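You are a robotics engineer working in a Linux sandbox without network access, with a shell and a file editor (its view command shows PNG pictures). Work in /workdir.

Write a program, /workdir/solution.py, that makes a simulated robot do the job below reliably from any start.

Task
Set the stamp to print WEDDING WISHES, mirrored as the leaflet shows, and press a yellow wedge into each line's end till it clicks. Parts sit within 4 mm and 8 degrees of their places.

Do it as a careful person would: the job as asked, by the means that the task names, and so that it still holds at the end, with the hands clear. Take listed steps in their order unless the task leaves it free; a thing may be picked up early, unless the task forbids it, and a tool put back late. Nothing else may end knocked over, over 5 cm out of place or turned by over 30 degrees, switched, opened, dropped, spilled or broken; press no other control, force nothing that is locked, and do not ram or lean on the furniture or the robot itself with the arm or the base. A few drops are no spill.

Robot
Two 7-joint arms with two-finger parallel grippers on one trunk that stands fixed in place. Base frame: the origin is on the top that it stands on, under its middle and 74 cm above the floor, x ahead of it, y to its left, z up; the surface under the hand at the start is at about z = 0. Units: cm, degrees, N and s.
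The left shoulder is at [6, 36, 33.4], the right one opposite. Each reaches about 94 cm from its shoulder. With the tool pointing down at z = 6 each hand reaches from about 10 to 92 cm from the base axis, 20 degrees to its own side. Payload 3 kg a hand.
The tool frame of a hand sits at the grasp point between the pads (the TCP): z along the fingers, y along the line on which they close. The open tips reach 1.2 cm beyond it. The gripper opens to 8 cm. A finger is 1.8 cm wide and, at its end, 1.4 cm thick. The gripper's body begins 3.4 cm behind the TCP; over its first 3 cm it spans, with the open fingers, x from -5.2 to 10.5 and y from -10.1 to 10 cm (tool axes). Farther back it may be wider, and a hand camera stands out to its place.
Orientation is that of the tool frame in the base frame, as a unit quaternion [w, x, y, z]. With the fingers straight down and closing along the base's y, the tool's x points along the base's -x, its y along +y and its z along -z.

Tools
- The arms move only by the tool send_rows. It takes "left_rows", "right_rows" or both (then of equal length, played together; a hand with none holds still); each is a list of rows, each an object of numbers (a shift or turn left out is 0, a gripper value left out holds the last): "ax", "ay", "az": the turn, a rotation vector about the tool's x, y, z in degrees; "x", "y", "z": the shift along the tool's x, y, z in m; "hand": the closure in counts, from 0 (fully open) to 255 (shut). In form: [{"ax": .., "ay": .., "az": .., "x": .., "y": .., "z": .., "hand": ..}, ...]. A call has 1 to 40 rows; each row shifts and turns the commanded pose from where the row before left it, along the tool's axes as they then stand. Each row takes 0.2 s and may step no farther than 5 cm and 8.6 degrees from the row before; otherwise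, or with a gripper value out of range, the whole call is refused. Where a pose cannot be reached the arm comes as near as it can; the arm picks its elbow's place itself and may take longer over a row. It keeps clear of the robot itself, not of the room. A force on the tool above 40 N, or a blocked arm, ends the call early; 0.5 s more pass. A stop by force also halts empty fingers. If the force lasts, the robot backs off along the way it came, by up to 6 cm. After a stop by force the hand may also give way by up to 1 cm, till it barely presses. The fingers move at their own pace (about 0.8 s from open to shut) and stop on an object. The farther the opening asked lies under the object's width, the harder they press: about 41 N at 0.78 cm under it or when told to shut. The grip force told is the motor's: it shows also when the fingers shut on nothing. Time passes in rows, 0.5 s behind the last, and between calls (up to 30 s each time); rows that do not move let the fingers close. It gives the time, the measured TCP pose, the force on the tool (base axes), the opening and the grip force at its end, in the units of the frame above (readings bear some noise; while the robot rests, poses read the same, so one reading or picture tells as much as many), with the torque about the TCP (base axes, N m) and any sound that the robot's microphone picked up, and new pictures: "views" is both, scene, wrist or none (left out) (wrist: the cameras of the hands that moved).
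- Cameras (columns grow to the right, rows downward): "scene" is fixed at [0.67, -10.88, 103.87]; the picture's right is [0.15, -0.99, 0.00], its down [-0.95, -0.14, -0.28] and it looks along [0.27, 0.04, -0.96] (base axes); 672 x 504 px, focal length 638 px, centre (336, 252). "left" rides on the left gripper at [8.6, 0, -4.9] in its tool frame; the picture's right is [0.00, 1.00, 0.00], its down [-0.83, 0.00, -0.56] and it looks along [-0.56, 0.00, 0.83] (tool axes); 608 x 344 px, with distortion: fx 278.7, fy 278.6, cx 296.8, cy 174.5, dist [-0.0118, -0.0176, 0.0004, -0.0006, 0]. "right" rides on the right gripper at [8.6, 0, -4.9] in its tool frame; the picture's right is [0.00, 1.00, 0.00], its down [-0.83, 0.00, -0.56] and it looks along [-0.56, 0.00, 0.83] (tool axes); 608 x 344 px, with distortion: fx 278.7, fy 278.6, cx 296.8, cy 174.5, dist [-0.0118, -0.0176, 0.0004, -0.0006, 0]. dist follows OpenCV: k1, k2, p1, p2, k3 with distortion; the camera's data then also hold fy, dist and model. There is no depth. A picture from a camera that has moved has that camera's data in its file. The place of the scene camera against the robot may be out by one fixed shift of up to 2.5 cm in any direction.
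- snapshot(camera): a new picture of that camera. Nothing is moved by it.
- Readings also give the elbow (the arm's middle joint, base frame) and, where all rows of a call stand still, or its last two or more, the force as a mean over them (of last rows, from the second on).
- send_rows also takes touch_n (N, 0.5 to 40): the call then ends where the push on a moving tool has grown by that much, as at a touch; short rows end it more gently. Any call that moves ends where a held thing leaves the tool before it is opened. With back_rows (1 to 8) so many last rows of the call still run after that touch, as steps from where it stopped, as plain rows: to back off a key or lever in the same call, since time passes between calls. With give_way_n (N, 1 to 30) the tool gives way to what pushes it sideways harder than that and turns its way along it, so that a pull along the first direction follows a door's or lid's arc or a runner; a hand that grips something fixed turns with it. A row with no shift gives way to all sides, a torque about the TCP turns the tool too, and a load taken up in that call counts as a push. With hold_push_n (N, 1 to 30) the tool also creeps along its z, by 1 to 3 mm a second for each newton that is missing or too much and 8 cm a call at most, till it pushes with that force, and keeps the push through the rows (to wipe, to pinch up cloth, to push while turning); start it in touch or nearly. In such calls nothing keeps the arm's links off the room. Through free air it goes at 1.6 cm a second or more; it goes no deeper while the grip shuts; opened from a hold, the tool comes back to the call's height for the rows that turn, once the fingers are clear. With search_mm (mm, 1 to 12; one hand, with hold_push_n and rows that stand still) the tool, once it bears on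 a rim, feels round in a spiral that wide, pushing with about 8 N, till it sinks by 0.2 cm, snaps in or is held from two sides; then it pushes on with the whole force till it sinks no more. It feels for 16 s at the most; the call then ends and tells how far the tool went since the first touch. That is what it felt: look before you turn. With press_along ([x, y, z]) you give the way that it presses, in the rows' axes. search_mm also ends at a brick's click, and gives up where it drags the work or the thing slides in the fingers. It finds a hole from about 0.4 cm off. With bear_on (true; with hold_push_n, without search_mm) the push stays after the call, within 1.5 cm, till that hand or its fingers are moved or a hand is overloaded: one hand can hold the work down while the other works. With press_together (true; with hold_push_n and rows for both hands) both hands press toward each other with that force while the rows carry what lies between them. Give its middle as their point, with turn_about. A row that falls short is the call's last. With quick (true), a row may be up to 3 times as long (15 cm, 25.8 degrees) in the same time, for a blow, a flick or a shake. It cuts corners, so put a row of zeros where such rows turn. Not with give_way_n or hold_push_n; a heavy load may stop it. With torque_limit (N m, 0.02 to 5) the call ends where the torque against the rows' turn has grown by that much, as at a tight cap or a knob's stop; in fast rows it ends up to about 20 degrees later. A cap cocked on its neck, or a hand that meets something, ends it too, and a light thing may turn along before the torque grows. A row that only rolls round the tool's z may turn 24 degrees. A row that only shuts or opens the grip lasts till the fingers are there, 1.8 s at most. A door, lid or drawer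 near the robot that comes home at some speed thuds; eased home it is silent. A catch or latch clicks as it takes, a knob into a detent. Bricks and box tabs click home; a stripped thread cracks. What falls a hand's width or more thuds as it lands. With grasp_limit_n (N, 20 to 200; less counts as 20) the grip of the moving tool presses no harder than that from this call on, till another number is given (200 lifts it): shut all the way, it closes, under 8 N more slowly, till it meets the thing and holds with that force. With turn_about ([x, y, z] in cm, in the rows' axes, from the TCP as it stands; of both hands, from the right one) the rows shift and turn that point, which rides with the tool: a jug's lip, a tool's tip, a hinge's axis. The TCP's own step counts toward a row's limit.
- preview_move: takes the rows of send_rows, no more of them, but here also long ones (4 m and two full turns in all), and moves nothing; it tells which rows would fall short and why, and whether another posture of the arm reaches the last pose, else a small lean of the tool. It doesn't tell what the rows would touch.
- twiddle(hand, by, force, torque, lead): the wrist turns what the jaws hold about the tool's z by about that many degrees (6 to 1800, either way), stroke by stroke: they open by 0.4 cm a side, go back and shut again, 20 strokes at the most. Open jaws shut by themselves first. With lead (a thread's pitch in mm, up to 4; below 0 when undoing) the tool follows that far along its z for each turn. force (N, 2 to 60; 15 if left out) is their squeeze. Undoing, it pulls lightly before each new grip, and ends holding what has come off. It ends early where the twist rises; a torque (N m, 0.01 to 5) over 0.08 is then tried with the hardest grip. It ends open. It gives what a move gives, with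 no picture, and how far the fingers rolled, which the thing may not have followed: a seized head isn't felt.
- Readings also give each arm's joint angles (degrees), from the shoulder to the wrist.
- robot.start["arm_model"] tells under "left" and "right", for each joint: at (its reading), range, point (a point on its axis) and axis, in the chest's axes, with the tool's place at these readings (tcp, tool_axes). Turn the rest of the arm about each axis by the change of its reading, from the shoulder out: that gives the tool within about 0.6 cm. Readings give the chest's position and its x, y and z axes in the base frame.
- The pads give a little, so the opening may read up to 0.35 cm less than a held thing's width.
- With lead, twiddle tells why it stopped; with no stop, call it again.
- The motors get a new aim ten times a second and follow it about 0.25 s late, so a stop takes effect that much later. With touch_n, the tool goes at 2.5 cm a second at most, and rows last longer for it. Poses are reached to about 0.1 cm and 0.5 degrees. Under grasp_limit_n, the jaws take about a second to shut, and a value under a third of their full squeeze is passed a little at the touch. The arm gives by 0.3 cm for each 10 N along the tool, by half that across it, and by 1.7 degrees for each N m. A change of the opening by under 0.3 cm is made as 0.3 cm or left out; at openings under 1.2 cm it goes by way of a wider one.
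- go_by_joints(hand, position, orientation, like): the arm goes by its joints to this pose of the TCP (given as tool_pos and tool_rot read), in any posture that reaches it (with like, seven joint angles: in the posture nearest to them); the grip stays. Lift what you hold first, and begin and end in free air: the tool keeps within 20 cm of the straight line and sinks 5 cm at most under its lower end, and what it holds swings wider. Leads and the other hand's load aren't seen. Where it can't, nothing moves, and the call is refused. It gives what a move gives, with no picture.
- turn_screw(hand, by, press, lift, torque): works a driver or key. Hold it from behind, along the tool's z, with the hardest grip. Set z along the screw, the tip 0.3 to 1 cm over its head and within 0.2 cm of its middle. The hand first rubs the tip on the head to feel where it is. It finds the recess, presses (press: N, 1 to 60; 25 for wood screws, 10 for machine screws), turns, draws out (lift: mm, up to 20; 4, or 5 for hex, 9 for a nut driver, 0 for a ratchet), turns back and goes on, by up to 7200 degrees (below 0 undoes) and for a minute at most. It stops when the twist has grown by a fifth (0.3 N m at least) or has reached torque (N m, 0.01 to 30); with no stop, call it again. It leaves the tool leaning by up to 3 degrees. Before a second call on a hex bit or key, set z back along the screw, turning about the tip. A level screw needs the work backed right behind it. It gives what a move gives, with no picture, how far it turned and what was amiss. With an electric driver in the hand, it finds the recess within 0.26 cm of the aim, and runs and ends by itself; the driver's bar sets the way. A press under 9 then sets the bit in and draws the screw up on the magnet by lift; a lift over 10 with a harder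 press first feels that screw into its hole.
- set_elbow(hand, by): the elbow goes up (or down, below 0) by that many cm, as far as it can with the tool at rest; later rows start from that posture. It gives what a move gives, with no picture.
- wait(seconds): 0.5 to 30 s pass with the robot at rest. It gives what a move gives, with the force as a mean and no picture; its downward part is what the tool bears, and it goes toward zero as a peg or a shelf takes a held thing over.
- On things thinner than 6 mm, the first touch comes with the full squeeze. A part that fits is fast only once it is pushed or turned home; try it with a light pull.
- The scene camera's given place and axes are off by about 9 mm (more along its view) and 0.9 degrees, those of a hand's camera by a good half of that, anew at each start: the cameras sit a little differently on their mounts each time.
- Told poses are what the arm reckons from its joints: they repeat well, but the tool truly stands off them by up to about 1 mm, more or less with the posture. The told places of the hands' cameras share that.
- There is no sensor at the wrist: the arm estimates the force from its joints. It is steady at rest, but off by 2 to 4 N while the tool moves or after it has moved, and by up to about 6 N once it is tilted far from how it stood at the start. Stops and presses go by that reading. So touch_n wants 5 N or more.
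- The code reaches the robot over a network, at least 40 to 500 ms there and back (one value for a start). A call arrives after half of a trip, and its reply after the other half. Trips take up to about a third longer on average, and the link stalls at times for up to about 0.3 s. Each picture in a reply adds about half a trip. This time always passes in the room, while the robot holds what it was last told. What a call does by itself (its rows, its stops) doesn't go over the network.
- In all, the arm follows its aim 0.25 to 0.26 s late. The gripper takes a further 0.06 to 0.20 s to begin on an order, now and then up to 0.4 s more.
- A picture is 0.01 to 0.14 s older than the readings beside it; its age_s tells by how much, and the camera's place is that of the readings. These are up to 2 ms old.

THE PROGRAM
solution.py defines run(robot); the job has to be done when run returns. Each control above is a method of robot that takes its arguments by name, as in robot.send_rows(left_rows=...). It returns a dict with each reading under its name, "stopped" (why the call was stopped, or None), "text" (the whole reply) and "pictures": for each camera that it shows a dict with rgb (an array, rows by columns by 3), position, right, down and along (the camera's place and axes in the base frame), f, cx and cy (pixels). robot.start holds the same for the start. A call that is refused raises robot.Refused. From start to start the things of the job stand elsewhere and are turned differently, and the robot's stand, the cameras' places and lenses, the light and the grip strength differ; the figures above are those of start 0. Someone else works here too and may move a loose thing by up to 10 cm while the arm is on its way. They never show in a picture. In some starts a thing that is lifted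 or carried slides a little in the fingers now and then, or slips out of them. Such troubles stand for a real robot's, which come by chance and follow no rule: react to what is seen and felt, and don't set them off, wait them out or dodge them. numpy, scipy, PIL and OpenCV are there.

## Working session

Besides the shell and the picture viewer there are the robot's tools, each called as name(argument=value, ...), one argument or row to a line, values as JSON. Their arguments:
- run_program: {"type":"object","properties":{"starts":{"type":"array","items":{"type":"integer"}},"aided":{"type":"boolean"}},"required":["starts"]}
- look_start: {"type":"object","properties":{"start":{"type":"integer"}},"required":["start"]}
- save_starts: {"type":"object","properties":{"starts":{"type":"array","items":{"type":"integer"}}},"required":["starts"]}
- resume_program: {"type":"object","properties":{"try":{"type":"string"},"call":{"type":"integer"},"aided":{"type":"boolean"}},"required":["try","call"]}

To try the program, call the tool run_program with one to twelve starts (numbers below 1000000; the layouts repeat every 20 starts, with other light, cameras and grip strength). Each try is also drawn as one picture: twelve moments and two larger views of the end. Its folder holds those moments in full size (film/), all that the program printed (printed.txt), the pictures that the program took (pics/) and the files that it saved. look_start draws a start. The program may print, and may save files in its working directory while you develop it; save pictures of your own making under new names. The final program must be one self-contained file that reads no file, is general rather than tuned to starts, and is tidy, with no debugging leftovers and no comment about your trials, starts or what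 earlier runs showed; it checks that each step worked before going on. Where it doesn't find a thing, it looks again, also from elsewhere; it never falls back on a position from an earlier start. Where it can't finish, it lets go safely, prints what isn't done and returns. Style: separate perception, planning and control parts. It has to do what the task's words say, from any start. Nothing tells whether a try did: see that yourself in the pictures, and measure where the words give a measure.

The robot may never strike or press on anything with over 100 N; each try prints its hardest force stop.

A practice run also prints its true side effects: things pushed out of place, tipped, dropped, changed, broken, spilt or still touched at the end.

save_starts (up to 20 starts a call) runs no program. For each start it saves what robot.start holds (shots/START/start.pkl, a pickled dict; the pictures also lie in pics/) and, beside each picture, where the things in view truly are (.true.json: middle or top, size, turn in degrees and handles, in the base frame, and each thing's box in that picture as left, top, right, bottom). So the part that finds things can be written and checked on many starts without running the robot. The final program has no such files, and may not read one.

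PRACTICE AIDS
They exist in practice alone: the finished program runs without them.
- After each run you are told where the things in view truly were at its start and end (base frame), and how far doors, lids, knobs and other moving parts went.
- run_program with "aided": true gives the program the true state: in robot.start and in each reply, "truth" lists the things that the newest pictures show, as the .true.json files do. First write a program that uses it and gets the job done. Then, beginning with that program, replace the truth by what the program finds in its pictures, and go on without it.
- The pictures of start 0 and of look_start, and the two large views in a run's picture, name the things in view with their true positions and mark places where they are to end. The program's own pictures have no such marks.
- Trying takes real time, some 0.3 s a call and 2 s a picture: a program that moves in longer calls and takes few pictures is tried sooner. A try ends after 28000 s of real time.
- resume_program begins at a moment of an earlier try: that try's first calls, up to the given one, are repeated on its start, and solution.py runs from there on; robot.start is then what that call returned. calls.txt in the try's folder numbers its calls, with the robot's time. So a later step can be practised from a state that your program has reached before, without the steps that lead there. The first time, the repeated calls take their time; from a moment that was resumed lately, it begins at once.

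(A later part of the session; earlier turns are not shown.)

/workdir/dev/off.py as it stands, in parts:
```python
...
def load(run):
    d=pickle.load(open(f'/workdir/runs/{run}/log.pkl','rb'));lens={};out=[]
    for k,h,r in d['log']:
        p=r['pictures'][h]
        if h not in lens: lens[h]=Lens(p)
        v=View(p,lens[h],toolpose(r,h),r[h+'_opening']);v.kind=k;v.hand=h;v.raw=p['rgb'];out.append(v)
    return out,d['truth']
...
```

```bash
cd /workdir && cat dev/off.py dev/t11.py dev/build.sh; cat dev/lib1.py; head -c 1500 src/35_font.py; ls; ls runs | tail -30
```

```text
import sys,glob,pickle,time
import numpy as np,cv2
G={'__name__':'sol'}
import types
S=types.ModuleType('sol');sys.modules['sol']=S
for f in sorted(glob.glob('/workdir/src/[0-9]*.py')): exec(compile(open(f).read(),f,'exec'),S.__dict__)
if not hasattr(S,'BEVEL'): S.BEVEL=np.zeros(3)
globals().update({k:v for k,v in S.__dict__.items() if not k.startswith('__')})
def toolpose(r,h):
    q=r[h+'_tool_rot'];return pose(r[h+'_tool_pos'],Rotation.from_quat([*q[1:],q[0]]).as_rotvec(degrees=True))
def load(run):
    d=pickle.load(open(f'/workdir/runs/{run}/log.pkl','rb'));lens={};out=[]
    for k,h,r in d['log']:
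        p=r['pictures'][h]
        if h not in lens: lens[h]=Lens(p)
        v=View(p,lens[h],toolpose(r,h),r[h+'_opening']);v.kind=k;v.hand=h;v.raw=p['rgb'];out.append(v)
    return out,d['truth']
RUNS=['008_start4']+[f'009_start{s}' for s in (5,7,15,17,22,26,28,34,43)]
def tholder(T):
    H=[t for t in T if t['name']=='type holder'][0];return flat_pose([*H['centre'][:2],0],H['yaw'])
def tile(ims,f,cols,scale=1):
    ims=[np.clip(i,0,255).astype(np.uint8) for i in ims]
    ims=[np.dstack([i]*3) if i.ndim==2 else i for i in ims]
    while len(ims)%cols: ims.append(ims[0]*0)
    im=np.vstack([np.hstack(ims[i:i+cols]) for i in range(0,len(ims),cols)])
    if scale!=1: im=cv2.resize(im,None,fx=scale,fy=scale,interpolation=cv2.INTER_AREA if scale<1 else cv2.INTER_CUBIC)
    cv2.imwrite(f,im[...,::-1])
from off import *
def kind(t): return WEDGE if 'wedge' in t['name'] else t['name'][7].upper()
ims=[];cal={}
for run in RUNS:
    V,T=load(run);t0=time.time()
    sv=[v for v in V if v.kind=='survey'];sc=Scene()
    sc.leaflet=find_leaflet(sv);sc.holder=find_holder(sv,sc.leaflet)
    for h in('left','right'):
        cv=[v for v in V if v.kind=='calib' and v.hand==h]+views_of([v for v in sv if v.hand==h],sc.holder)
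        H,sh=calibrate(cv,sc.holder);X=inverse(tholder(T))@H;cal[run,h]=(cv[0].lens.correction,cv[0].lens.floor)
        print('   ',X[:3,3].round(2),round(yaw_of(X),1),np.round(sh,2))
    sc.map_table(sv);ims.append((sc.heights*60).T[::-1,::-1])
    P=merge_sightings([p for v in sv for p in upright_parts(v,sc)])
    out=[];E=[]
    for t in T:
        if not(t['name'].startswith('letter') or 'wedge' in t['name']): continue
        m=[p for p in P if np.linalg.norm(p.pose[:2,3]-t['centre'][:2])<1.2]
        if not m: out.append(('MISS',kind(t),t['centre']));continue
        p=m[0];P.remove(p);dy=wrap(yaw_of(p.pose)-t['yaw'])
        if p.kind in REVERSIBLE: dy=wrap(2*dy)/2
        if p.kind!=kind(t) or abs(dy)>6: out.append(('BAD',kind(t),p.kind,round(dy),round(p.score,2)))
        else: E.append([*(p.pose[:3,3]-t['centre']),dy,p.score])
    E=np.array(E)
    print(run,round(time.time()-t0,1),'mean',E.mean(0).round(2),'max',abs(E).max(0).round(2),'min',E[:,4].min().round(2),out,[('FALSE',p.kind,p.pose[:3,3].round(1),round(p.score,2)) for p in P])
tile(ims,'/workdir/tmp/g.png',2,.7)
pickle.dump(cal,open('/workdir/tmp/cal.pkl','wb'))
#!/bin/bash
cd /workdir && cat src/[0-9]*.py > solution.py && python3 -c "import ast;ast.parse(open('/workdir/solution.py').read())" && wc -l solution.py
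import numpy as np, pickle, json
from scipy.spatial.transform import Rotation as Rot
def pose(r,h):
    q=r[h+'_tool_rot']
    return np.array(r[h+'_tool_pos'],float), Rot.from_quat([q[1],q[2],q[3],q[0]]).as_matrix()
def down(yaw=0,pitch=0):
    return Rot.from_euler('z',yaw,degrees=True).as_matrix()@np.diag([-1.,1,-1])@Rot.from_euler('y',pitch,degrees=True).as_matrix()
class Arm:
    log=[]
    def __init__(s,robot,h):
        s.robot=robot;s.h=h;s.r=robot.start;s.p,s.R=pose(s.r,h);s.q=np.r_[s.p,0,0]
    def rows(s,qs,step=4.0):
        rows=[];p,R,q0=s.p,s.R,s.q
        for q in qs:
            q=np.array(q,float);d=q-q0
            n=int(max(1,np.ceil(np.linalg.norm(d[:3])/step),np.ceil(np.linalg.norm(d[3:])/7.5)))
            for i in range(1,n+1):
                qi=q0+d*i/n;R2=down(*qi[3:])
                t=R.T@(qi[:3]-p)/100;rv=Rot.from_matrix(R.T@R2).as_rotvec(degrees=True)
                rows.append(dict(zip('x y z ax ay az'.split(),map(float,[*t,*rv]))));p,R=qi[:3],R2
            q0=q
        return rows,p,R,q0
    def move(s,*qs,step=4.0,pic=None,hand=None,**k):
        rows,p,R,q=s.rows(qs,step)
        if hand is not None: rows[0]['hand']=hand
        if pic: rows.append({'x':0.0})
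        while rows:
            kk=dict(k)
            if pic and len(rows)<=40: kk['views']='wrist'
            s.r=s.robot.send_rows(**{s.h+'_rows':rows[:40]},**kk);rows=rows[40:]
        p1,R1=pose(s.r,s.h)
        print(s.h,'->',np.round(q,2),'err',(p1-p).round(2),Rot.from_matrix(R.T@R1).as_rotvec(degrees=True).round(1),s.r['stopped'],'t',s.r['time'],'F',s.r[s.h+'_wrist_force'],'j',s.r[s.h+'_joint angles'],'open',s.r[s.h+'_opening'],[ (a,b) for a,b in s.r.items() if 'sound' in a or 'hear' in a])
        s.p,s.R,s.q=p,R,q
        if s.r['stopped']: s.p,s.R=p1,R1;s.q=np.r_[p1,q[3:]]
        if pic: Arm.log.append((pic,s.h,s.r))
        return s.r
    def look(s,target,yaw,elev,dist,pic,off=0):
        R=down(yaw,34-elev)
        cam=np.array(target,float)-R@np.array([-0.56,0,0.83])*dist+R[:,1]*off
        return s.move([*(cam-R@np.array([8.6,0,-4.9])),yaw,34-elev],pic=pic)
def save(robot):
    pickle.dump(dict(log=Arm.log,truth=robot.start.get('truth')),open('log.pkl','wb'))
# ---- Letter blocks and wedges, by drawing them and comparing the drawing with the picture ----

# The strokes of the mirrored type as seen from above, in the part frame.
STROKE_WIDTH = 0.275
STROKES = {
    "D": [[(0.46, -0.75), (0.46, 0.75), (-0.07, 0.75), (-0.41, 0.55), (-0.54, 0.0), (-0.41, -0.55),
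           (-0.07, -0.75), (0.46, -0.75)]],
    "E": [[(-0.45, 0.75), (0.46, 0.75), (0.46, -0.75), (-0.45, -0.75)], [(0.46, 0.0), (-0.3, 0.0)]],
    "G": [[(-0.47, 0.6), (-0.2, 0.77), (0.15, 0.77), (0.42, 0.55), (0.54, 0.05), (0.44, -0.49),
           (0.17, -0.74), (-0.2, -0.75), (-0.52, -0.56), (-0.52, -0.07), (-0.1, -0.06)]],
    "H": [[(-0.49, 0.75), (-0.49, -0.75)], [(0.49, 0.75), (0.49, -0.75)], [(-0.49, 0.0), (0.49, 0.0)]],
    "I": [[(0.0, 0.75), (0.0, -0.75)], [(-0.24, 0.75), (0.24, 0.75)], [(-0.24, -0.75), (0.24, -0.75)]],
    "N": [[(0.49, -0.74), (0.49, 0.74), (-0.49, -0.74), (-0.49, 0.74)]],
    "S": [[(-0.45, 0.58), (-0.19, 0.76), (0.23, 0.75), (0.48, 0.5), (0.39, 0.16), (-0.39, -0.16),
           (-0.48, -0.5), (-0.23, -0.75), (0.19, -0.76), (0.45, -0.58)]],
    "W": [[(-0.58, 0.74), (-0.3, -0.74), (0.0, 0.32), (0.3, -0.74), (0.58, 0.74)]],
}
dev
pics
runs
shots
solution.py
src
start0
tmp
002_start1
003_start1
004_start4
005_start4
006_start4
007_start4
008_start4
009_start13
009_start15
009_start17
009_start19
009_start22
009_start26
009_start28
009_start34
009_start38
009_start43
009_start5
009_start7
010_start13
010_start19
010_start38
010_start4
```

View /workdir/start0/pics/000_scene.png

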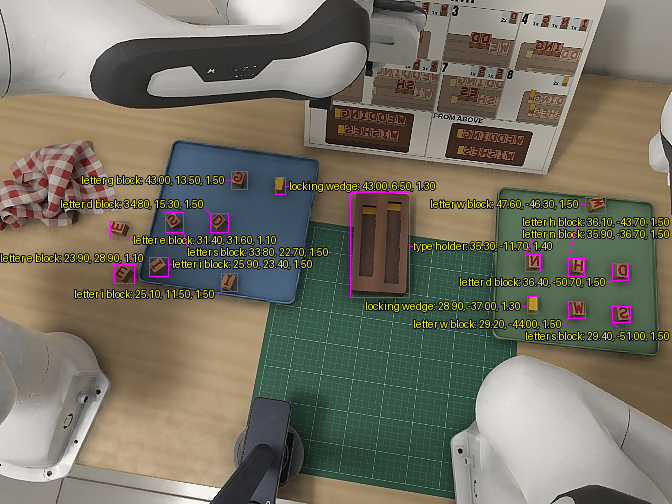

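```bash
cd /workdir && cat dev/truth.py; ls shots/0 shots/0/pics; python3 - <<'E'
import json,glob
d=json.load(open(glob.glob('/workdir/shots/0/pics/*scene*.true.json')[0]))
print(type(d))
for t in (d if isinstance(d,list) else d.get('things',d)): print(t)
E
```

```text
import json,glob,pickle
for s in range(20):
    seen={}
    for f in glob.glob(f'shots/{s}/pics/*.true.json'):
        for t in json.load(open(f))['things']:
            seen[(t['name'],tuple(t['centre']))]=t
    d=pickle.load(open(f'shots/{s}/start.pkl','rb'))
    print('==',s,len(seen),d['left_tool_pos'],d['right_tool_pos'],d['chest position'],d['pictures']['scene']['position'], d['pictures']['left']['f'],d['pictures']['right']['f'])
    out=[]
    for k in sorted(seen):
        t=seen[k]
        n=t['name'].replace('letter ','').replace(' block','').replace('locking ','').replace('type ','')
        ex={a:b for a,b in t.items() if a not in('name','centre','size','yaw','tilt','foot_top_z','box')}
        out.append(f"{n}({t['centre'][0]},{t['centre'][1]},{t['centre'][2]};{t.get('yaw')}"+(f" TILT{t['tilt']} {t['size']}" if t['tilt'] else '')+(str(ex) if ex else '')+")")
    print(' '.join(out))
shots/0:
pics
start.pkl

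shots/0/pics:
000_left.json
000_left.png
000_left.true.json
000_right.json
000_right.png
000_right.true.json
000_scene.json
000_scene.png
000_scene.true.json
<class 'dict'>
{'name': 'type holder', 'centre': [35.3, -11.7, 1.4], 'size': [17.0, 8.8, 2.7], 'yaw': -175.0, 'tilt': 0, 'foot_top_z': [0.0, 2.7], 'box': [350, 192, 409, 297]}
{'name': 'letter w block', 'centre': [29.2, -44.0, 1.5], 'size': [1.8, 2.2, 2.2], 'yaw': -84.0, 'tilt': 0, 'foot_top_z': [0.4, 2.6], 'box': [568, 301, 585, 318]}
{'name': 'letter e block', 'centre': [31.4, 31.6, 1.1], 'size': [1.8, 2.2, 2.2], 'yaw': 175.0, 'tilt': 0, 'foot_top_z': [0.0, 2.2], 'box': [110, 221, 129, 237]}
{'name': 'letter d block', 'centre': [36.4, -50.7, 1.5], 'size': [1.8, 2.2, 2.2], 'yaw': -88.0, 'tilt': 0, 'foot_top_z': [0.4, 2.6], 'box': [612, 263, 628, 280]}
{'name': 'letter d block', 'centre': [34.8, 15.3, 1.5], 'size': [1.8, 2.2, 2.2], 'yaw': 56.0, 'tilt': 0, 'foot_top_z': [0.4, 2.6], 'box': [210, 213, 228, 232]}
{'name': 'letter i block', 'centre': [25.9, 23.4, 1.5], 'size': [1.8, 2.2, 2.2], 'yaw': 47.0, 'tilt': 0, 'foot_top_z': [0.4, 2.6], 'box': [149, 257, 168, 276]}
{'name': 'letter n block', 'centre': [35.9, -36.7, 1.5], 'size': [1.8, 2.2, 2.2], 'yaw': -84.0, 'tilt': 0, 'foot_top_z': [0.4, 2.6], 'box': [525, 254, 540, 271]}
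{'name': 'letter g block', 'centre': [43.0, 13.5, 1.5], 'size': [1.8, 2.2, 2.2], 'yaw': -97.0, 'tilt': 0, 'foot_top_z': [0.4, 2.6], 'box': [231, 171, 247, 189]}
{'name': 'letter w block', 'centre': [47.6, -46.3, 1.5], 'size': [1.8, 2.2, 2.2], 'yaw': 24.0, 'tilt': 0, 'foot_top_z': [0.4, 2.6], 'box': [585, 197, 605, 213]}
{'name': 'letter i block', 'centre': [25.1, 11.5, 1.5], 'size': [1.8, 2.2, 2.2], 'yaw': -99.0, 'tilt': 0, 'foot_top_z': [0.4, 2.6], 'box': [221, 273, 237, 291]}
{'name': 'letter s block', 'centre': [29.4, -51.0, 1.5], 'size': [1.8, 2.2, 2.2], 'yaw': -79.0, 'tilt': 0, 'foot_top_z': [0.4, 2.6], 'box': [612, 306, 630, 322]}
{'name': 'letter h block', 'centre': [36.1, -43.7, 1.5], 'size': [1.8, 2.2, 2.2], 'yaw': -91.0, 'tilt': 0, 'foot_top_z': [0.4, 2.6], 'box': [568, 258, 584, 276]}
{'name': 'letter e block', 'centre': [23.9, 28.9, 1.1], 'size': [1.8, 2.2, 2.2], 'yaw': 70.0, 'tilt': 0, 'foot_top_z': [0.0, 2.2], 'box': [114, 264, 134, 283]}
{'name': 'letter s block', 'centre': [33.8, 22.7, 1.5], 'size': [1.8, 2.2, 2.2], 'yaw': 135.0, 'tilt': 0, 'foot_top_z': [0.4, 2.6], 'box': [165, 212, 183, 232]}
{'name': 'locking wedge', 'centre': [43.0, 6.5, 1.3], 'size': [1.2, 2.2, 1.8], 'yaw': -90.0, 'tilt': 0, 'foot_top_z': [0.4, 2.2], 'box': [275, 177, 285, 194]}
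{'name': 'locking wedge', 'centre': [28.9, -37.0, 1.3], 'size': [1.2, 2.2, 1.8], 'yaw': -88.0, 'tilt': 0, 'foot_top_z': [0.4, 2.2], 'box': [527, 296, 537, 313]}
```

```bash
cd /workdir && python3 dev/truth.py | cut -c1-900; cat src/35_font.py | head -3; cat solution.py | tail -40
```

```text
== 0 16 [48.51, -2.46, 31.08] [37.75, -48.99, 33.34] [-0.02, 0.0, 33.41] [  0.67 -10.88 103.87] 278.7 278.7
d(34.8,15.3,1.5;56.0) d(36.4,-50.7,1.5;-88.0) e(23.9,28.9,1.1;70.0) e(31.4,31.6,1.1;175.0) g(43.0,13.5,1.5;-97.0) h(36.1,-43.7,1.5;-91.0) i(25.1,11.5,1.5;-99.0) i(25.9,23.4,1.5;47.0) n(35.9,-36.7,1.5;-84.0) s(29.4,-51.0,1.5;-79.0) s(33.8,22.7,1.5;135.0) w(29.2,-44.0,1.5;-84.0) w(47.6,-46.3,1.5;24.0) wedge(28.9,-37.0,1.3;-88.0) wedge(43.0,6.5,1.3;-90.0) holder(35.3,-11.7,1.4;-175.0)
== 1 16 [65.21, 11.29, 27.12] [52.05, -32.1, 27.21] [0.01, -0.0, 33.4] [ -1.06 -10.02 105.37] 278.7 278.7
d(36.0,-41.5,1.5;-90.0) d(38.2,24.2,1.5;88.0) e(28.7,32.1,1.5;-134.0) e(38.5,32.6,1.5;166.0) g(43.2,21.7,1.5;-95.0) h(36.0,-34.5,1.5;-93.0) i(32.5,16.0,1.5;87.0) i(32.9,24.5,1.5;18.0) n(36.0,-27.5,1.5;-86.0) s(29.0,-41.5,1.5;-81.0) s(29.0,21.6,1.5;-91.0) w(29.0,-34.5,1.5;-86.0) w(43.8,-50.8,1.1;-44.0) wedge(29.0,-27.5,1.3;-90.0) wedge(43.4,14.7,1.3;-88.0) holder(37.7,-6.9,1.4;109.0)
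== 2 16 [54.46, 16.9, 26.97] [45.69, -16.3, 34.22] [0.03, 0.0, 33.41] [ -8.52 -31.39  88.93] 278.7 278.7
d(24.8,52.8,1.1;32.0) d(34.3,-32.2,1.5;-99.0) e(23.6,42.9,1.5;86.0) e(28.5,29.0,1.5;-70.0) g(41.4,33.3,1.5;-97.0) h(35.4,-25.3,1.5;-102.0) i(23.1,28.2,1.5;-75.0) i(35.5,31.6,1.5;83.0) n(36.4,-18.4,1.5;-95.0) s(27.4,-31.1,1.5;-90.0) s(36.5,49.6,1.1;-152.0) w(28.4,-24.2,1.5;-95.0) w(45.5,-27.0,1.5;-35.0) wedge(29.5,-17.3,1.3;-99.0) wedge(41.4,26.3,1.3;-90.0) holder(29.4,2.8,1.4;-94.0)
== 3 16 [56.5, 32.45, 27.75] [60.05, -24.07, 27.53] [-0.0, 0.0, 33.39] [  3.75  -6.64 102.6 ] 278.7 278.7
d(30.8,27.2,1.5;62.0) d(34.9,-31.3,1.5;-88.0) e(21.8,27.0,1.1;18.0) e(24.5,33.2,1.5;-165.0) g(43.0,33.5,1.5;-97.0) h(34.7,-24.3,1.5;-91.0) i(34.0,41.9,1.5;-45.0) i(36.6,35.5,1.5;-1.0) n(34.5,-17.3,1.5;-84.0) s(27.9,-31.5,1.5;-79.0) s(28.3,52.6,1.1;160.0) w(27.7,-24.5,1.5;-84.0) w(40.9,-29.4,1.5;49.0) wedge(27.5,-17.5,1.3;-88.0) wedge(43.0,26.5,1.3;-90.0) holder(34.2,6.2,1.4;94.0)
== 4 16 [41.01, 1.6, 34.07] [45.84, -35.03, 30.0] [-0.02, 0.0, 33.39] [ -1.6  -10.54 103.31] 278.7 278.7
d(36.0,-46.5,1.5;-90.0) d(37.9,21.8,1.5;152.0) e(27.1,14.8,1.5;169.0) e(32.0,11.1,1.5;-112.0) g(43.0,18.5,1.5;-97.0) h(36.0,-39.5,1.5;-93.0) i(28.6,28.5,1.5;-173.0) i(29.2,36.8,1.1;55.0) n(36.0,-32.5,1.5;-86.0) s(29.0,-46.5,1.5;-81.0) s(36.7,33.6,1.1;36.0) w(29.0,-39.5,1.5;-86.0) w(51.3,-41.2,1.1;-170.0) wedge(29.0,-32.5,1.3;-90.0) wedge(43.0,11.5,1.3;-90.0) holder(29.1,-7.0,1.4;34.0)
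== 5 16 [44.71, 18.85, 35.33] [44.99, -18.18, 32.11] [-0.0, 0.0, 33.4] [ 9.24 72.84 78.16] 278.7 278.7
d(27.3,34.8,1.5;15.0) d(36.0,-31.5,1.5;-90.0) e(28.4,49.3,1.1;-104.0) e(31.0,29.9,1.5;-40.0) g(43.0,33.5,1.5;-97.0) h(36.0,-24.5,1.5;-93.0) i(24.7,38.7,1.5;175.0) i(28.2,44.5,1.5;-143.0) n(36.0,-17.5,1.5;-86.0) s(27.1,27.0,1.5;1.0) s(29.0,-31.5,1.5;-81.0) w(29.0,-24.5,1.5;-86.0) w(40.9,-41.6,1.1;33.0) wedge(29.0,-17.5,1.3;-90.0) wedge(43.0,26.5,1.3;-90.0) holder(38.5,1.7,1.4;37.0)
== 6 16 [47.18, 30.12, 35.31] [47.21, -11.22, 34.96] [0.01, -0.01, 33.4] [  5.3    2.29 103.08] 278.7 278.7
d(30.6,31.8,1.5;70.0) d(35.8,-26.0,1.5;-84.0) e(31.4,36.8,1.5;-15.0) e(32.9,46.1,1.5;70.0) g(43.9,37.6,1.5;-94.0) h(35.1,-19.0,1.5;-87.0) i(26.2,47.6,1.5;171.0) i(37.2,56.1,1.1;157.0) n(34.3,-12.1,1.5;-80.0) s(28.9,-26.7,1.5;-75.0) s(29.1,43.0,1.5;-98.0) w(28.1,-19.8,1.5;-80.0) w(39.7,-22.9,1.5;170.0) wedge(27.4,-12.8,1.3;-84.0) wedge(44.3,30.6,1.3;-87.0) holder(37.7,6.5,1.4;72.0)
== 7 16 [46.64, 13.33, 34.45] [46.5, -25.36, 35.2] [-0.0, 0.01, 33.4] [ -2.68  15.28 102.26] 278.7 278.7
d(35.3,-38.3,1.5;-92.0) d(38.2,46.1,1.1;169.0) e(26.4,39.3,1.5;111.0) e(37.7,23.5,1.5;-115.0) g(43.0,28.5,1.5;-97.0) h(35.5,-31.3,1.5;-95.0) i(19.6,38.8,0.9;7.0 TILT90 [1.8, 2.2, 2.2]) i(36.0,33.9,1.5;-167.0) n(35.7,-24.3,1.5;-88.0) s(28.3,-38.1,1.5;-83.0) s(33.7,23.9,1.5;103.0) w(28.5,-31.1,1.5;-88.0) w(51.2,-32.1,1.1;142.0) wedge(28.7,-24.1,1.3;-92.0) wedge(43.0,21.5,1.3;-90.0) holder(37.7,-0.9,1.4;33.0)
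== 8 16 [62.65, -3.2, 26.86] [44.92, -45.04, 34.06] [-0.0, 0.01, 33.4] [  8.3  -19.18 101.97] 278.7 278.7
d(33.1,26.3,1.5;50.0) d(36.4,-45.4,1.5;-82.0) e(24.9,12.7,1.5;-22.0) e(28.5,35.3,1.1;-10.0) g(41.7,14.8,1.5;-106.0) h(35.5,-38.4,1.5;-85.0) i(23.4,35.5,1.1;-113.0) i(29.5,13.1,1.5;-64.0) n(34.5,-31.5,1.5;-78.0) s(27.1,27.8,1.5;137.0) s(29.5,-46.3,1.5;-73.0) w(28.5,-39.4,1.5;-78.0) w(40.4,-43.4,1.5;19.0) wedge(27.6,-32.5,1.3;-82.0) wedge(40.6,7.8,1.3;-99.0) holder(35.3,-12.2,1.4;-36.0)
== 9 16 [55.68, -5.86, 29.11] [40.43, -44.25, 35.17] [-0.01, 0.0, 33.4] [ -6.45 -65.5   83.88] 278.7 278.7
d(24.9,21.7,1.5;-104.0) d(34.2,-51.8,1.5;-91.0) e(19.7,6.7,1.1;-174.0) e(36.7,21.1,1.5;103.0) g(43.0,13.5,1.5;-97.0) h(34.3,-44.8,1.5;-94.0) i(23.3,31.4,1.1;-129.0) i(28.1,8.1,1.5;159.0) n(34.5,-37.8,1.5;-87.0) s(27.2,-51.7,1.5;-82.0) s(35.9,15.6,1.5;132.0) w(27.3,-44.7,1.5;-87.0) w(42.2,-51.2,1.5;38.0) wedge(27.5,-37.7,1.3;-91.0) wedge(43.0,6.5,1.3;-90.0) holder(27.3,-9.2,1.4;-168.0)
== 10 16 [47.03, 12.08, 32.49] [45.57, -32.61, 34.03] [0.01, -0.01, 33.39] [ -5.54   6.94 104.15] 278.7 278.7
d(24.4,38.8,1.1;117.0) d(36.0,-41.5,1.5;-90.0) e(34.2,18.1,1.5;93.0) e(35.4,40.5,1.1;-126.0) g(43.0,23.5,1.5;-97.0) h(36.0,-34.5,1.5;-93.0) i(25.5,28.4,1.5;28.0) i(27.3,18.3,1.5;-69.0) n(36.0,-27.5,1.5;-86.0) s(29.0,-41.5,1.5;-81.0) s(30.6,32.6,1.5;3.0) w(29.0,-34.5,1.5;-86.0) w(36.6,-49.8,1.1;28.0) wedge(29.0,-27.5,1.3;-90.0) wedge(43.0,16.5,1.3;-90.0) holder(37.1,-3.1,1.4;44.0)
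== 11 16 [41.02, 0.12, 33.4] [41.9, -48.96, 35.15] [0.0, 0.01, 33.4] [ -1.58 -15.48  99.3 ] 278.7 278.7
d(32.5,11.0,1.5;-65.0) d(36.4,-47.9,1.5;-88.0) e(30.7,22.1,1.5;178.0) e(35.0,15.2,1.5;-94.0) g(43.0,18.5,1.5;-97.0) h(36.1,-40.9,1.5;-91.0) i(24.8,17.6,1.5;144.0) i(39.3,25.2,1.5;-24.0) n(35.9,-33.9,1.5;-84.0) s(25.4,12.1,1.5;-104.0) s(29.4,-48.2,1.5;-79.0) w(29.1,-41.2,1.5;-84.0) w(42.6,-44.7,1.5;99.0) wedge(28.9,-34.2,1.3;-88.0) wedge(43.0,11.5,1.3;-90.0) holder(29.9,-8.2,1.4;-4.0)
== 12 16 [61.93, 2.96, 27.99] [45.57, -39.97, 28.98] [-0.02, -0.01, 33.41] [  7.1  -66.01  77.02] 278.7 278.7
d(34.3,-42.9,1.5;-95.0) d(38.5,42.4,1.1;75.0) e(28.0,32.6,1.5;-44.0) e(37.7,26.9,1.5;-95.0) g(43.0,23.5,1.5;-97.0) h(34.9,-35.9,1.5;-98.0) i(21.8,33.6,1.1;-166.0) i(39.2,19.4,1.5;168.0) n(35.5,-29.0,1.5;-91.0) s(27.3,-42.3,1.5;-86.0) s(33.0,20.6,1.5;-92.0) w(27.9,-35.4,1.5;-91.0) w(41.1,-43.9,1.5;168.0) wedge(28.5,-28.4,1.3;-95.0) wedge(43.0,16.5,1.3;-90.0) holder(27.1,-9.3,1.4;95.0)
== 13 16 [40.72, 4.97, 32.29] [41.55, -35.63, 29.19] [-0.01, 0.02, 33.4] [ -2.18   2.22 106.52] 278.7 278.7
d(26.7,22.6,1.5;-163.0) d(29.7,-45.8,1.5;-93.0) e(19.0,31.7,1.5;-51.0) e(33.9,42.7,1.1;112.0) g(36.6,22.1,1.5;-97.0) h(30.1,-38.8,1.5;-96.0) i(20.0,27.2,1.5;109.0) i(24.8,42.6,1.1;104.0) n(30.5,-31.8,1.5;-89.0) s(22.7,-45.4,1.5;-84.0) s(24.8,28.9,1.5;-139.0) w(23.1,-38.4,1.5;-89.0) w(38.8,-41.8,1.5;-64.0) wedge(23.6,-31.4,1.3;-93.0) wedge(36.6,15.1,1.3;-90.0) holder(32.5,-13.5,1.4;-61.0)
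== 14 16 [55.48, 28.87, 28.18] [52.66, -21.45, 24.66] [-0.0, 0.0, 33.4] [-2.75 -6.01 96.01] 278.7 278.7
d(35.9,-32.0,1.5;-84.0) d(36.0,33.5,1.5;-81.0) e(25.1,29.2,1.5;-127.0) e(38.5,41.3,1.5;97.0) g(43.0,33.5,1.5;-97.0) h(35.2,-25.0,1.5;-87.0) i(31.2,29.3,1.5;-147.0) i(36.2,26.9,1.5;-54.0) n(34.4,-18.0,1.5;-80.0) s(21.7,34.6,1.1;93.0) s(29.0,-32.7,1.5;-75.0) w(28.2,-25.7,1.5;-80.0) w(39.3,-18.6,1.5;102.0) wedge(27.5,-18.8,1.3;-84.0) wedge(43.0,26.5,1.3;-90.0) holder(28.4,4.1,1.4;-28.0)
== 15 16 [58.38, 5.68, 26.03] [47.56, -31.79, 34.25] [-0.02, 0.01, 33.41] [ -0.4  -3.7 101.4] 278.7 278.7
d(25.1,31.5,1.5;79.0) d(35.0,-42.7,1.5;-93.0) e(27.0,39.5,1.1;113.0) e(32.3,38.4,1.1;23.0) g(43.0,23.5,1.5;-97.0) h(35.4,-35.7,1.5;-96.0) i(21.0,16.7,1.1;-147.0) i(26.6,24.3,1.5;39.0) n(35.7,-28.8,1.5;-89.0) s(28.0,-42.4,1.5;-84.0) s(39.1,32.1,1.5;-115.0) w(28.4,-35.4,1.5;-89.0) w(51.3,-34.4,1.1;-53.0) wedge(28.7,-28.4,1.3;-93.0) wedge(43.0,16.5,1.3;-90.0) holder(34.0,-6.5,1.4;48.0)
== 16 16 [59.05, 3.61, 25.52] [37.69, -30.59, 32.33] [0.0, 0.0, 33.39] [  5.83   7.56 104.25] 278.7 278.7
d(35.8,-44.9,1.5;-85.0) d(36.0,23.5,1.5;-81.0) e(26.9,18.5,1.5;54.0) e(37.9,17.1,1.5;-132.0) g(43.0,23.5,1.5;-97.0) h(35.2,-37.9,1.5;-88.0) i(24.8,30.1,1.5;-73.0) n(34.6,-30.9,1.5;-81.0) s(21.6,34.3,1.1;-144.0) s(28.9,-45.5,1.5;-76.0) w(28.2,-38.5,1.5;-81.0) w(39.8,-33.7,1.5;-17.0) wedge(27.6,-31.6,1.3;-85.0) wedge(43.0,16.5,1.3;-90.0) stamp leaflet(61.3,-8.0,13.3;-88.0) holder(32.1,-8.3,1.4;-160.0)
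== 17 16 [66.08, -0.75, 29.61] [38.96, -36.95, 30.15] [0.02, -0.01, 33.41] [ -4.85 -67.14  73.37] 278.7 278.7
d(35.7,-46.2,1.5;-89.0) d(38.9,15.6,1.5;116.0) e(20.6,27.5,1.1;113.0) e(30.4,42.4,1.1;139.0) g(43.0,23.5,1.5;-97.0) h(35.6,-39.2,1.5;-92.0) i(26.0,33.6,1.5;-127.0) i(32.7,17.0,1.5;0.0) n(35.4,-32.2,1.5;-85.0) s(23.4,42.4,1.1;-63.0) s(28.7,-46.4,1.5;-80.0) w(28.6,-39.4,1.5;-85.0) w(39.5,-45.2,1.5;145.0) wedge(28.4,-32.4,1.3;-89.0) wedge(43.0,16.5,1.3;-90.0) holder(28.5,-12.1,1.4;-173.0)
== 18 16 [56.09, 9.2, 27.68] [45.62, -32.39, 33.2] [-0.01, -0.01, 33.42] [ -4.41 -68.16  70.51] 278.7 278.7
d(34.8,-43.7,1.5;-96.0) d(37.3,41.0,1.1;-115.0) e(31.4,40.1,1.1;-127.0) g(42.5,23.0,1.5;-97.0) h(35.5,-36.7,1.5;-99.0) i(30.2,16.0,1.5;-54.0) i(35.8,25.5,1.5;107.0) n(36.2,-29.8,1.5;-92.0) s(27.3,20.4,1.5;-128.0) s(27.9,-43.0,1.5;-87.0) w(28.6,-36.0,1.5;-92.0) w(40.6,-44.6,1.5;-5.0) wedge(29.3,-29.1,1.3;-96.0) wedge(42.5,16.0,1.3;-90.0) stamp leaflet(61.8,-5.4,13.3;-92.0) holder(37.9,-8.4,1.4;44.0)
== 19 16 [59.8, 25.99, 28.79] [45.53, -16.82, 34.38] [0.0, 0.0, 33.41] [  9.43 -68.74  61.56] 278.7 278.7
d(34.2,-32.3,1.5;-96.0) d(34.9,28.7,1.5;101.0) e(24.6,27.1,1.5;-79.0) e(25.2,31.3,1.5;156.0) g(43.0,33.5,1.5;-97.0) h(35.0,-25.3,1.5;-99.0) i(24.4,41.4,1.5;-91.0) i(26.2,37.2,1.5;35.0) n(35.8,-18.4,1.5;-92.0) s(27.3,-31.5,1.5;-87.0) s(27.6,53.0,1.1;164.0) w(28.1,-24.6,1.5;-92.0) w(41.3,-35.3,1.5;91.0) wedge(28.9,-17.6,1.3;-96.0) wedge(43.0,26.5,1.3;-90.0) holder(29.0,3.6,1.4;-164.0)
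# ---- Letter blocks and wedges, by drawing them and comparing the drawing with the picture ----

# The strokes of the mirrored type as seen from above, in the part frame.
            q=np.array(q,float);d=q-q0
            n=int(max(1,np.ceil(np.linalg.norm(d[:3])/step),np.ceil(np.linalg.norm(d[3:])/7.5)))
            for i in range(1,n+1):
                qi=q0+d*i/n;R2=down(*qi[3:])
                t=R.T@(qi[:3]-p)/100;rv=Rot.from_matrix(R.T@R2).as_rotvec(degrees=True)
                rows.append(dict(zip('x y z ax ay az'.split(),map(float,[*t,*rv]))));p,R=qi[:3],R2
            q0=q
        return rows,p,R,q0
    def move(s,*qs,step=4.0,pic=None,hand=None,**k):
        rows,p,R,q=s.rows(qs,step)
        if hand is not None: rows[0]['hand']=hand
        if pic: rows.append({'x':0.0})
        while rows:
            kk=dict(k)
            if pic and len(rows)<=40: kk['views']='wrist'
            s.r=s.robot.send_rows(**{s.h+'_rows':rows[:40]},**kk);rows=rows[40:]
        p1,R1=pose(s.r,s.h)
        print(s.h,'->',np.round(q,2),'err',(p1-p).round(2),Rot.from_matrix(R.T@R1).as_rotvec(degrees=True).round(1),s.r['stopped'],'t',s.r['time'],'F',s.r[s.h+'_wrist_force'],'j',s.r[s.h+'_joint angles'],'open',s.r[s.h+'_opening'],[ (a,b) for a,b in s.r.items() if 'sound' in a or 'hear' in a])
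        s.p,s.R,s.q=p,R,q
        if s.r['stopped']: s.p,s.R=p1,R1;s.q=np.r_[p1,q[3:]]
        if pic: Arm.log.append((pic,s.h,s.r))
        return s.r
    def look(s,target,yaw,elev,dist,pic,off=0):
        R=down(yaw,34-elev)
        cam=np.array(target,float)-R@np.array([-0.56,0,0.83])*dist+R[:,1]*off
        return s.move([*(cam-R@np.array([8.6,0,-4.9])),yaw,34-elev],pic=pic)
def save(robot):
    pickle.dump(dict(log=Arm.log,truth=robot.start.get('truth')),open('log.pkl','wb'))
def run(robot):
    L,Rr=Arm(robot,'left'),Arm(robot,'right')
    import io,contextlib
    with contextlib.redirect_stdout(open('out.txt','w')):
        print(L.p,Rr.p)
        for a,sg in((Rr,-1),(L,1)):
            a.move([33,a.p[1],a.p[2],0,0],[28,sg*12+a.p[1]*.2,27,0,0] if sg<0 and 0 else [36,sg*36,25,0,0],step=2.5)
        Rr.move([30,-10,25,40,-20],[30,0,28,20,-70],pic='a',step=2.5)
        Rr.move([25,5,30,60,-75],pic='a',step=2.5)
        Rr.move([30,0,28,20,-70],[30,-10,25,40,-20],[36,-36,25,0,0],step=2.5)
        L.move([30,10,25,-40,-20],[25,-5,30,-60,-75],pic='a',step=2.5)
    save(robot)
```

```bash
cd /workdir && ls runs/009_start5 runs/008_start4 dev; cat runs/009_start5/solution.py 2>/dev/null | tail -42; grep -h -o -i "stopped[^.]*\.\|the call was[^.]*\." -r runs/*/printed.txt runs/*/calls.txt | sort | uniq -c | sort -rn | head -20
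```

```text
dev:
ba.py
build.sh
geo.py
grid.py
lib0.py
lib1.py
mont.py
off.py
sol_shelf.py
t1.py
t10.py
t11.py
t12.py
t13.py
t14.py
t15.py
t16.py
t2.py
t3.py
t4.py
t5.py
t6.py
t7.py
t8.py
t9.py
truth.py

runs/008_start4:
calls.txt
film
film.png
log.pkl
pics
printed.txt
solution.py

runs/009_start5:
calls.txt
film
film.png
log.pkl
pics
printed.txt
solution.py
            q0=q
        return rows,p,R,q0
    def move(s,*qs,step=4.0,pic=None,hand=None,**k):
        rows,p,R,q=s.rows(qs,step)
        if hand is not None: rows[0]['hand']=hand
        if pic: rows.append({'x':0.0})
        while rows:
            kk=dict(k)
            if pic and len(rows)<=40: kk['views']='wrist'
            s.r=s.robot.send_rows(**{s.h+'_rows':rows[:40]},**kk);rows=rows[40:]
        p1,R1=pose(s.r,s.h)
        print(s.h,'->',np.round(q,2),'err',(p1-p).round(2),Rot.from_matrix(R.T@R1).as_rotvec(degrees=True).round(1),s.r['stopped'],'t',s.r['time'],'F',s.r[s.h+'_wrist_force'],'j',s.r[s.h+'_joint angles'],'open',s.r[s.h+'_opening'],[ (a,b) for a,b in s.r.items() if 'sound' in a or 'hear' in a])
        s.p,s.R,s.q=p,R,q
        if s.r['stopped']: s.p,s.R=p1,R1;s.q=np.r_[p1,q[3:]]
        if pic: Arm.log.append((pic,s.h,s.r))
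        return s.r
    def look(s,target,yaw,elev,dist,pic,off=0):
        R=down(yaw,34-elev)
        cam=np.array(target,float)-R@np.array([-0.56,0,0.83])*dist+R[:,1]*off
        return s.move([*(cam-R@np.array([8.6,0,-4.9])),yaw,34-elev],pic=pic)
def save(robot):
    pickle.dump(dict(log=Arm.log,truth=robot.start.get('truth')),open('log.pkl','wb'))
def run(robot):
    L,Rr=Arm(robot,'left'),Arm(robot,'right')
    T=robot.start['truth']
    H=[t for t in T if t['name']=='type holder'][0]
    c=np.array(H['centre']);c[2]=2.7
    for a,sg in((L,1),(Rr,-1)):
        a.move([*a.p[:2],36,0,0],[40,45*sg,36,0,0])
    for a,sg in((Rr,-1),(L,1)):
        for x,y in((41,43),(27,43),(27,20),(40,20)):
            a.look([x,y*sg,0],0,0,30,'survey')
        az=np.degrees(np.arctan2(c[1]-36*sg,c[0]-6))
        for yaw,el,d in((0,0,24),(70,30,19),(0,34,15),(-70,30,19),(-140,25,19)):
            a.look(c,az+yaw*sg,el,d,'calib')
        a.move([36,10*sg,25,0,20])
        n=0
        for t in T:
            if t['centre'][1]*sg>0 and t['name']!='type holder' and np.hypot(t['centre'][0]-6,t['centre'][1]-36*sg)>22 and t['centre'][0]<43.5 and n<3:
                a.look([*t['centre'][:2],2.6],0,10,14,'close');n+=1
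        a.move([*a.q[:2],20,*a.q[3:]],[40,45*sg,36,0,0])
    save(robot)
      3 stopped in row 3 (left hand): the arm was blocked; the commanded pose is now the measured one t 1.
      2 stopped': None, 'text': 'every row is in reach', 'every row is in reach': '', 'truth': [{'name': 'type holder', 'centre': [29.
      2 stopped in row 2 (right hand): the arm was blocked (hand on something outside); the commanded pose is now the measured one t 2.
      1 stopped': None, 'text': 'left hand would fall short: row 1 (row 1: joint 4 at its end (1 is at the shoulder); short by 12.
      1 stopped': None, 'text': "left hand would fall short: row 8, 9, 10, 11, 12 (row 8: the arm would meet the robot's body; short by 1.
      1 stopped': None, 'text': "left hand would fall short: row 6, 7, 8, 9, 10, 11, 12 (row 6: the arm would meet the robot's body; short by 2.
      1 stopped': None, 'text': "left hand would fall short: row 10, 11, 12 (row 10: the arm would meet the robot's body; short by 2.
      1 stopped': None, 'text': "left hand would fall short: row 1 (row 1: the arm would meet the robot's body; short by 8.
      1 stopped': None, 'text': "left hand would fall short: row 1 (row 1: the arm would meet the robot's body; short by 20.
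      1 stopped in row 8 (ri 93.
      1 stopped in row 5 (ri 101.
      1 stopped in row 4 (ri 97.
      1 stopped in row 4 (ri 110.
      1 stopped in row 3 (right hand): the arm was blocked; the commanded pose is now the measured one t 6.
      1 stopped in row 3 (right hand): the arm was blocked (hand on something outside); the commanded pose is now the measured one t 2.
      1 stopped in row 3 (ri 106.
      1 stopped in row 3 (left hand): the force on the tool passed its limit at 40 N (the readings are from after the stop); the commanded pose is now the measured one t 1.
      1 stopped in row 2 (right hand): the arm was blocked; the commanded pose is now the measured one t 3.
      1 stopped in row 2 (left hand): the arm was blocked; the commanded pose is now the measured one t 41.
      1 stopped in row 2 (left hand): the arm was blocked (hand on something outside); the commanded pose is now the measured one t 1.
```

```bash
cd /workdir && tail -30 runs/008_start4/printed.txt | cut -c1-330; head -5 runs/008_start4/calls.txt | cut -c1-250
```

```text
left -> [31.49 14.8   7.75  0.   34.  ] err [-0.11 -0.03 -0.05] [-0.2 -0.2 -0.1] None t 84.3 F [1.9, 1.5, 1.2] j [30.8, 11.4, 1.8, 148.2, 21.7, 52.1, 14.4] open 8.0 []
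left -> [41.09 33.6   7.75  0.   34.  ] err [-0.01  0.02  0.01] [-0.1 -0.  -0. ] None t 86.3 F [1.7, 0.5, 0.7] j [19.1, 16.0, -15.2, 140.7, 6.9, 58.0, -2.2] open 8.0 []
left -> [47.39 11.5   7.75  0.   34.  ] err [-0.11 -0.01 -0.06] [-0.2 -0.1 -0.1] None t 88.3 F [0.9, 1.2, 1.3] j [28.5, 29.4, -2.8, 116.7, 16.7, 66.2, 14.6] open 8.0 []
left -> [40. 45. 36.  0.  0.] err [ 0.   -0.05  0.02] [ 0.1 -0.1  0.2] None t 91.8 F [0.6, -1.0, 1.2] j [9.2, -39.5, -20.9, 148.7, -13.9, 69.4, -2.5] open 8.0 []
left -> [ 38.  15.  14. -90.   0.] err [-0.06 -0.02 -0.03] [0.2 0.1 0.3] None t 94.8 F [-0.2, 0.3, 0.9] j [51.1, -5.5, -18.6, 159.3, -4.0, 26.1, -54.2] open 3.63 []
left -> [ 43.   11.5   8.  -90.    0. ] err [-0.01  0.01  0.02] [ 0.1 -0.1  0.2] None t 96.1 F [-0.7, 1.1, 1.9] j [50.3, 13.7, -14.8, 147.6, 10.8, 19.6, -64.5] open 3.63 []
left -> [ 43.    11.5    2.75 -90.     0.  ] err [0.03 0.05 0.04] [ 0.1 -0.1  0. ] None t 97.3 F [0.0, 0.3, 1.2] j [47.6, 23.2, -10.4, 145.2, 19.7, 12.7, -71.3] open 3.63 []
left -> [ 43.    11.5    2.75 -90.     0.  ] err [0.03 0.03 0.03] [ 0.1 -0.1  0. ] None t 98.5 F [0.0, 0.5, 1.2] j [47.7, 23.2, -10.4, 145.2, 19.7, 12.7, -71.2] open 2.11 []
left -> [ 36.   5.   8. -90.   0.] err [-0.05  0.01  0.01] [0.1 0.2 0. ] None t 100.1 F [0.0, 0.6, 2.0] j [63.1, 12.3, -15.2, 149.8, 9.9, 18.8, -51.1] open 2.11 []
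left -> [22.71 -8.87  8.   33.4   0.  ] err [0.   0.04 0.01] [-0.1 -0.   0.2] None t 104.3 F [1.2, 0.3, 1.1] j [104.6, 20.3, -31.4, 140.1, 25.9, 24.6, 84.2] open 2.11 []
left -> [22.71 -8.87  5.5  33.4   0.  ] err [-0.03  0.06  0.02] [0.  0.  0.2] None t 105.3 F [0.3, 0.8, 1.9] j [101.3, 24.2, -27.2, 139.1, 30.3, 21.8, 81.1] open 2.11 []
left -> [22.71 -8.87  5.   33.4   0.  ] err [0.01 0.08 0.01] [0. 0. 0.] None t 106.1 F [0.3, 1.1, 2.0] j [100.6, 25.0, -26.3, 138.9, 31.1, 21.3, 80.5] open 2.11 []
left -> [22.71 -8.87  4.8  33.4   0.  ] err [-0.04  0.1   0.  ] [0. 0. 0.] None t 106.8 F [0.2, 1.2, 2.6] j [100.4, 25.3, -26.0, 138.8, 31.4, 21.1, 80.3] open 2.11 []
left -> [22.71 -8.87  4.6  33.4   0.  ] err [-0.02  0.01  0.04] [0. 0. 0.] None t 107.6 F [0.3, 1.3, 2.7] j [100.2, 25.6, -25.7, 138.5, 31.6, 21.0, 80.1] open 2.11 []
left -> [22.71 -8.87  4.4  33.4   0.  ] err [-0.03 -0.   -0.06] [0. 0. 0.] None t 108.3 F [0.6, 1.2, 2.3] j [99.8, 26.0, -25.3, 138.4, 32.0, 20.7, 79.8] open 2.11 []
left -> [22.71 -8.87  4.3  33.4   0.  ] err [-0.01 -0.    0.01] [0. 0. 0.] None t 109.1 F [0.0, 1.9, 6.2] j [99.7, 26.1, -25.1, 138.3, 32.1, 20.7, 79.7] open 2.11 []
left -> [22.71 -8.87  4.2  33.4   0.  ] err [ 0.   -0.    0.12] [0. 0. 0.] None t 109.8 F [0.5, 1.2, 5.0] j [99.7, 26.1, -25.1, 138.3, 32.1, 20.7, 79.8] open 2.11 []
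left -> [22.71 -8.87  4.1  33.4   0.  ] err [ 0.   -0.03  0.21] [0. 0. 0.] None t 110.6 F [0.3, 1.8, 7.6] j [99.7, 26.2, -25.1, 138.3, 32.1, 20.7, 79.7] open 2.11 []
left -> [22.71 -8.87  4.   33.4   0.  ] err [ 0.   -0.03  0.31] [0.1 0.1 0. ] None t 111.4 F [0.3, 0.9, 9.7] j [99.6, 26.1, -25.0, 138.4, 32.3, 20.5, 79.6] open 2.11 []
left -> [22.71 -8.87  3.9  33.4   0.  ] err [ 0.   -0.03  0.4 ] [0.1 0.1 0. ] None t 112.1 F [0.2, 1.4, 11.9] j [99.6, 26.2, -25.0, 138.4, 32.3, 20.5, 79.6] open 2.11 []
left -> [22.71 -8.87  3.8  33.4   0.  ] err [ 0.   -0.04  0.49] [0.1 0.1 0. ] None t 112.9 F [-0.3, 2.6, 15.2] j [99.5, 26.2, -25.0, 138.3, 32.3, 20.5, 79.6] open 2.11 []
left -> [22.71 -8.87  3.7  33.4   0.  ] err [-0.07 -0.01  0.48] [0.1 0.  0. ] None t 113.7 F [-1.5, 3.8, 16.3] j [99.5, 26.3, -24.9, 138.3, 32.3, 20.4, 79.6] open 2.11 [('heard', 'snap')]
left -> [22.71 -8.87  3.6  33.4   0.  ] err [-0.06 -0.02  0.58] [0. 0. 0.] None t 114.4 F [-1.7, 6.3, 19.4] j [99.6, 26.3, -24.9, 138.3, 32.2, 20.5, 79.7] open 2.11 []
left -> [22.71 -8.87  3.5  33.4   0.  ] err [-0.06 -0.02  0.68] [0.1 0.  0. ] None t 115.2 F [-1.5, 4.5, 21.2] j [99.5, 26.3, -24.8, 138.3, 32.4, 20.4, 79.6] open 2.11 []
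left -> [22.71 -8.87  3.4  33.4   0.  ] err [-0.06 -0.03  0.78] [0.1 0.  0. ] None t 115.9 F [-1.8, 5.5, 24.1] j [99.5, 26.3, -24.8, 138.3, 32.4, 20.4, 79.6] open 2.11 []
left -> [22.71 -8.87  3.3  33.4   0.  ] err [-0.06 -0.04  0.87] [0.2 0.1 0. ] None t 116.7 F [-2.3, 6.3, 26.7] j [99.4, 26.3, -24.7, 138.3, 32.5, 20.3, 79.5] open 2.11 []
left -> [22.71 -8.87  3.3  33.4   0.  ] err [-0.05 -0.05  0.87] [0.2 0.1 0. ] None t 117.7 F [-2.1, 6.1, 26.5] j [99.4, 26.3, -24.7, 138.3, 32.5, 20.3, 79.5] open 2.11 []
left -> [22.71 -8.87  4.2  33.4   0.  ] err [-0.06  0.01 -0.02] [0.1 0.1 0. ] None t 118.5 F [0.7, -0.4, 2.5] j [99.4, 26.2, -24.7, 138.4, 32.3, 20.3, 79.6] open 2.11 []
left -> [22.71 -8.87  4.2  33.4   0.  ] err [-0.06 -0.   -0.03] [-0.3 -0.1  0.2] None t 119.9 F [0.2, 0.9, 2.5] j [99.6, 26.4, -25.1, 138.1, 31.8, 21.0, 80.0] open 2.81 []
left -> [22.71 -8.87  8.   33.4   0.  ] err [-0.02  0.06 -0.04] [-0.3 -0.1  0.2] None t 120.9 F [-0.3, 1.6, 0.2] j [104.0, 20.3, -30.8, 140.0, 25.1, 24.8, 84.9] open 2.81 []
1 3.1 s send_rows
2 4.7 s send_rows
3 6.4 s send_rows
4 8.0 s send_rows
5 10.0 s send_rows
```

```bash
cd /workdir && grep -h -i "touch" -r runs/*/printed.txt | cut -c1-420 | head -8; grep -h "would fall short" -r runs/*/printed.txt | cut -c1-500 | head -3; grep -n "preview" -r runs/*/solution.py | head -3
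```

```text
20 {'z': 0.001} {'touch_n': 6} moved [-0.033  0.027  1.15 ] [0. 0. 0.] p [28.02 -5.35  4.35] stopped in row 13 (right hand): the force on the tool changed by as much as was asked; the commanded pose now lies on the row's line, as far along as the tool got 59.5 F [1.7, 1.7, 1.5] 2.11 22.5
8 {'z': 0.002} {'touch_n': 10} moved [0.012 0.025 1.24 ] [0. 0. 0.] p [28.   -5.37  4.25]  82.2 F [1.1, -2.2, 10.1] 2.11 [54.2, 14.3, -0.1, 158.3, -1.8, 7.5, 22.3]
8 {'z': 0.002} {'touch_n': 10} moved [-0.054  0.053  1.29 ] [0. 0. 0.] p [27.98 -5.34  4.23]  87.5 F [-0.3, 0.3, 9.8] 2.11 [54.1, 14.3, 0.0, 158.3, -2.0, 7.5, 22.5]
8 {'z': 0.002} {'touch_n': 10} moved [-0.017 -0.045  1.33 ] [-0.   -0.   -0.11] p [27.95 -5.32  4.26] stopped in row 8 (ri 93.0 F [0.0, 1.5, 2.2] 2.11 [53.6, 14.3, 0.4, 158.2, -1.7, 7.5, 22.0]
8 {'z': 0.002} {'touch_n': 10} moved [-0.003 -0.013  0.34 ] [-0.    0.    0.11] p [27.83 -5.2   5.13] stopped in row 4 (ri 97.3 F [1.4, 0.4, 2.5] 2.11 [53.6, 12.4, 0.7, 158.6, -1.6, 9.0, 22.7]
8 {'z': 0.002} {'touch_n': 10} moved [-0.002  0.023  0.29 ] [0. 0. 0.] p [28.07 -5.45  5.14] stopped in row 5 (ri 101.9 F [0.3, -0.6, 2.5] 2.11 [53.3, 12.3, 0.5, 158.7, -1.8, 9.1, 22.3]
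8 {'z': 0.002} {'touch_n': 10} moved [0.009 0.004 0.31 ] [0. 0. 0.] p [28.05 -5.53  5.15] stopped in row 3 (ri 106.2 F [1.1, 0.1, 1.0] 2.11 [52.1, 12.3, 1.7, 159.0, -0.9, 8.5, 20.8]
8 {'z': 0.002} {'touch_n': 10} moved [ 0.005 -0.007  0.39 ] [0. 0. 0.] p [28.14 -5.61  5.13] stopped in row 4 (ri 110.7 F [-0.2, 0.5, 3.4] 2.11 [52.5, 12.3, 1.0, 158.9, -2.5, 8.9, 22.2]
[25, 30, 3] 0 {'stopped': None, 'text': 'left hand would fall short: row 1 (row 1: joint 4 at its end (1 is at the shoulder); short by 12.3 cm and 0.0 degrees; no clear posture reaches the last pose from here; it does with the tool turned by [0.0, 15.0, 0.0] degrees about the base axes)', 'left hand would fall short': 'row 1 (row 1: joint 4 at its end (1 is at the shoulder); short by 12.3 cm and 0.0 degrees; no clear posture reaches the last pose from here; it does with the tool turned by [0.0, 
[25, 30, 3] 90 {'stopped': None, 'text': "left hand would fall short: row 8, 9, 10, 11, 12 (row 8: the arm would meet the robot's body; short by 1.6 cm and 4.0 degrees; no clear posture reaches the last pose from here; it does with the tool turned by [-11.0, 11.0, 0.0] degrees about the base axes)", 'left hand would fall short': "row 8, 9, 10, 11, 12 (row 8: the arm would meet the robot's body; short by 1.6 cm and 4.0 degrees; no clear posture reaches the last pose from here; it does with the to
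[19, 31.7, 3] 0 {'stopped': None, 'text': "left hand would fall short: row 1 (row 1: the arm would meet the robot's body; short by 20.4 cm and 0.0 degrees; no clear posture reaches the last pose from here)", 'left hand would fall short': "row 1 (row 1: the arm would meet the robot's body; short by 20.4 cm and 0.0 degrees; no clear posture reaches the last pose from here)", 'truth': [{'name': 'type holder', 'centre': [29.1, -7.0, 1.4], 'size': [17.0, 8.8, 2.7], 'yaw': 34.0, 'tilt': 0, 'foot_top_z
runs/005_start4/solution.py:76:        r=robot.preview_move(left_rows=a.rows('left',np.array(p),down(yaw),step=300)[:40])
runs/007_start4/solution.py:72:    print(robot.preview_move(right_rows=a.rows([[*w['centre'][:2],8,90,0],[*w['centre'][:2],2.8,90,0]])[0])['text'])
```

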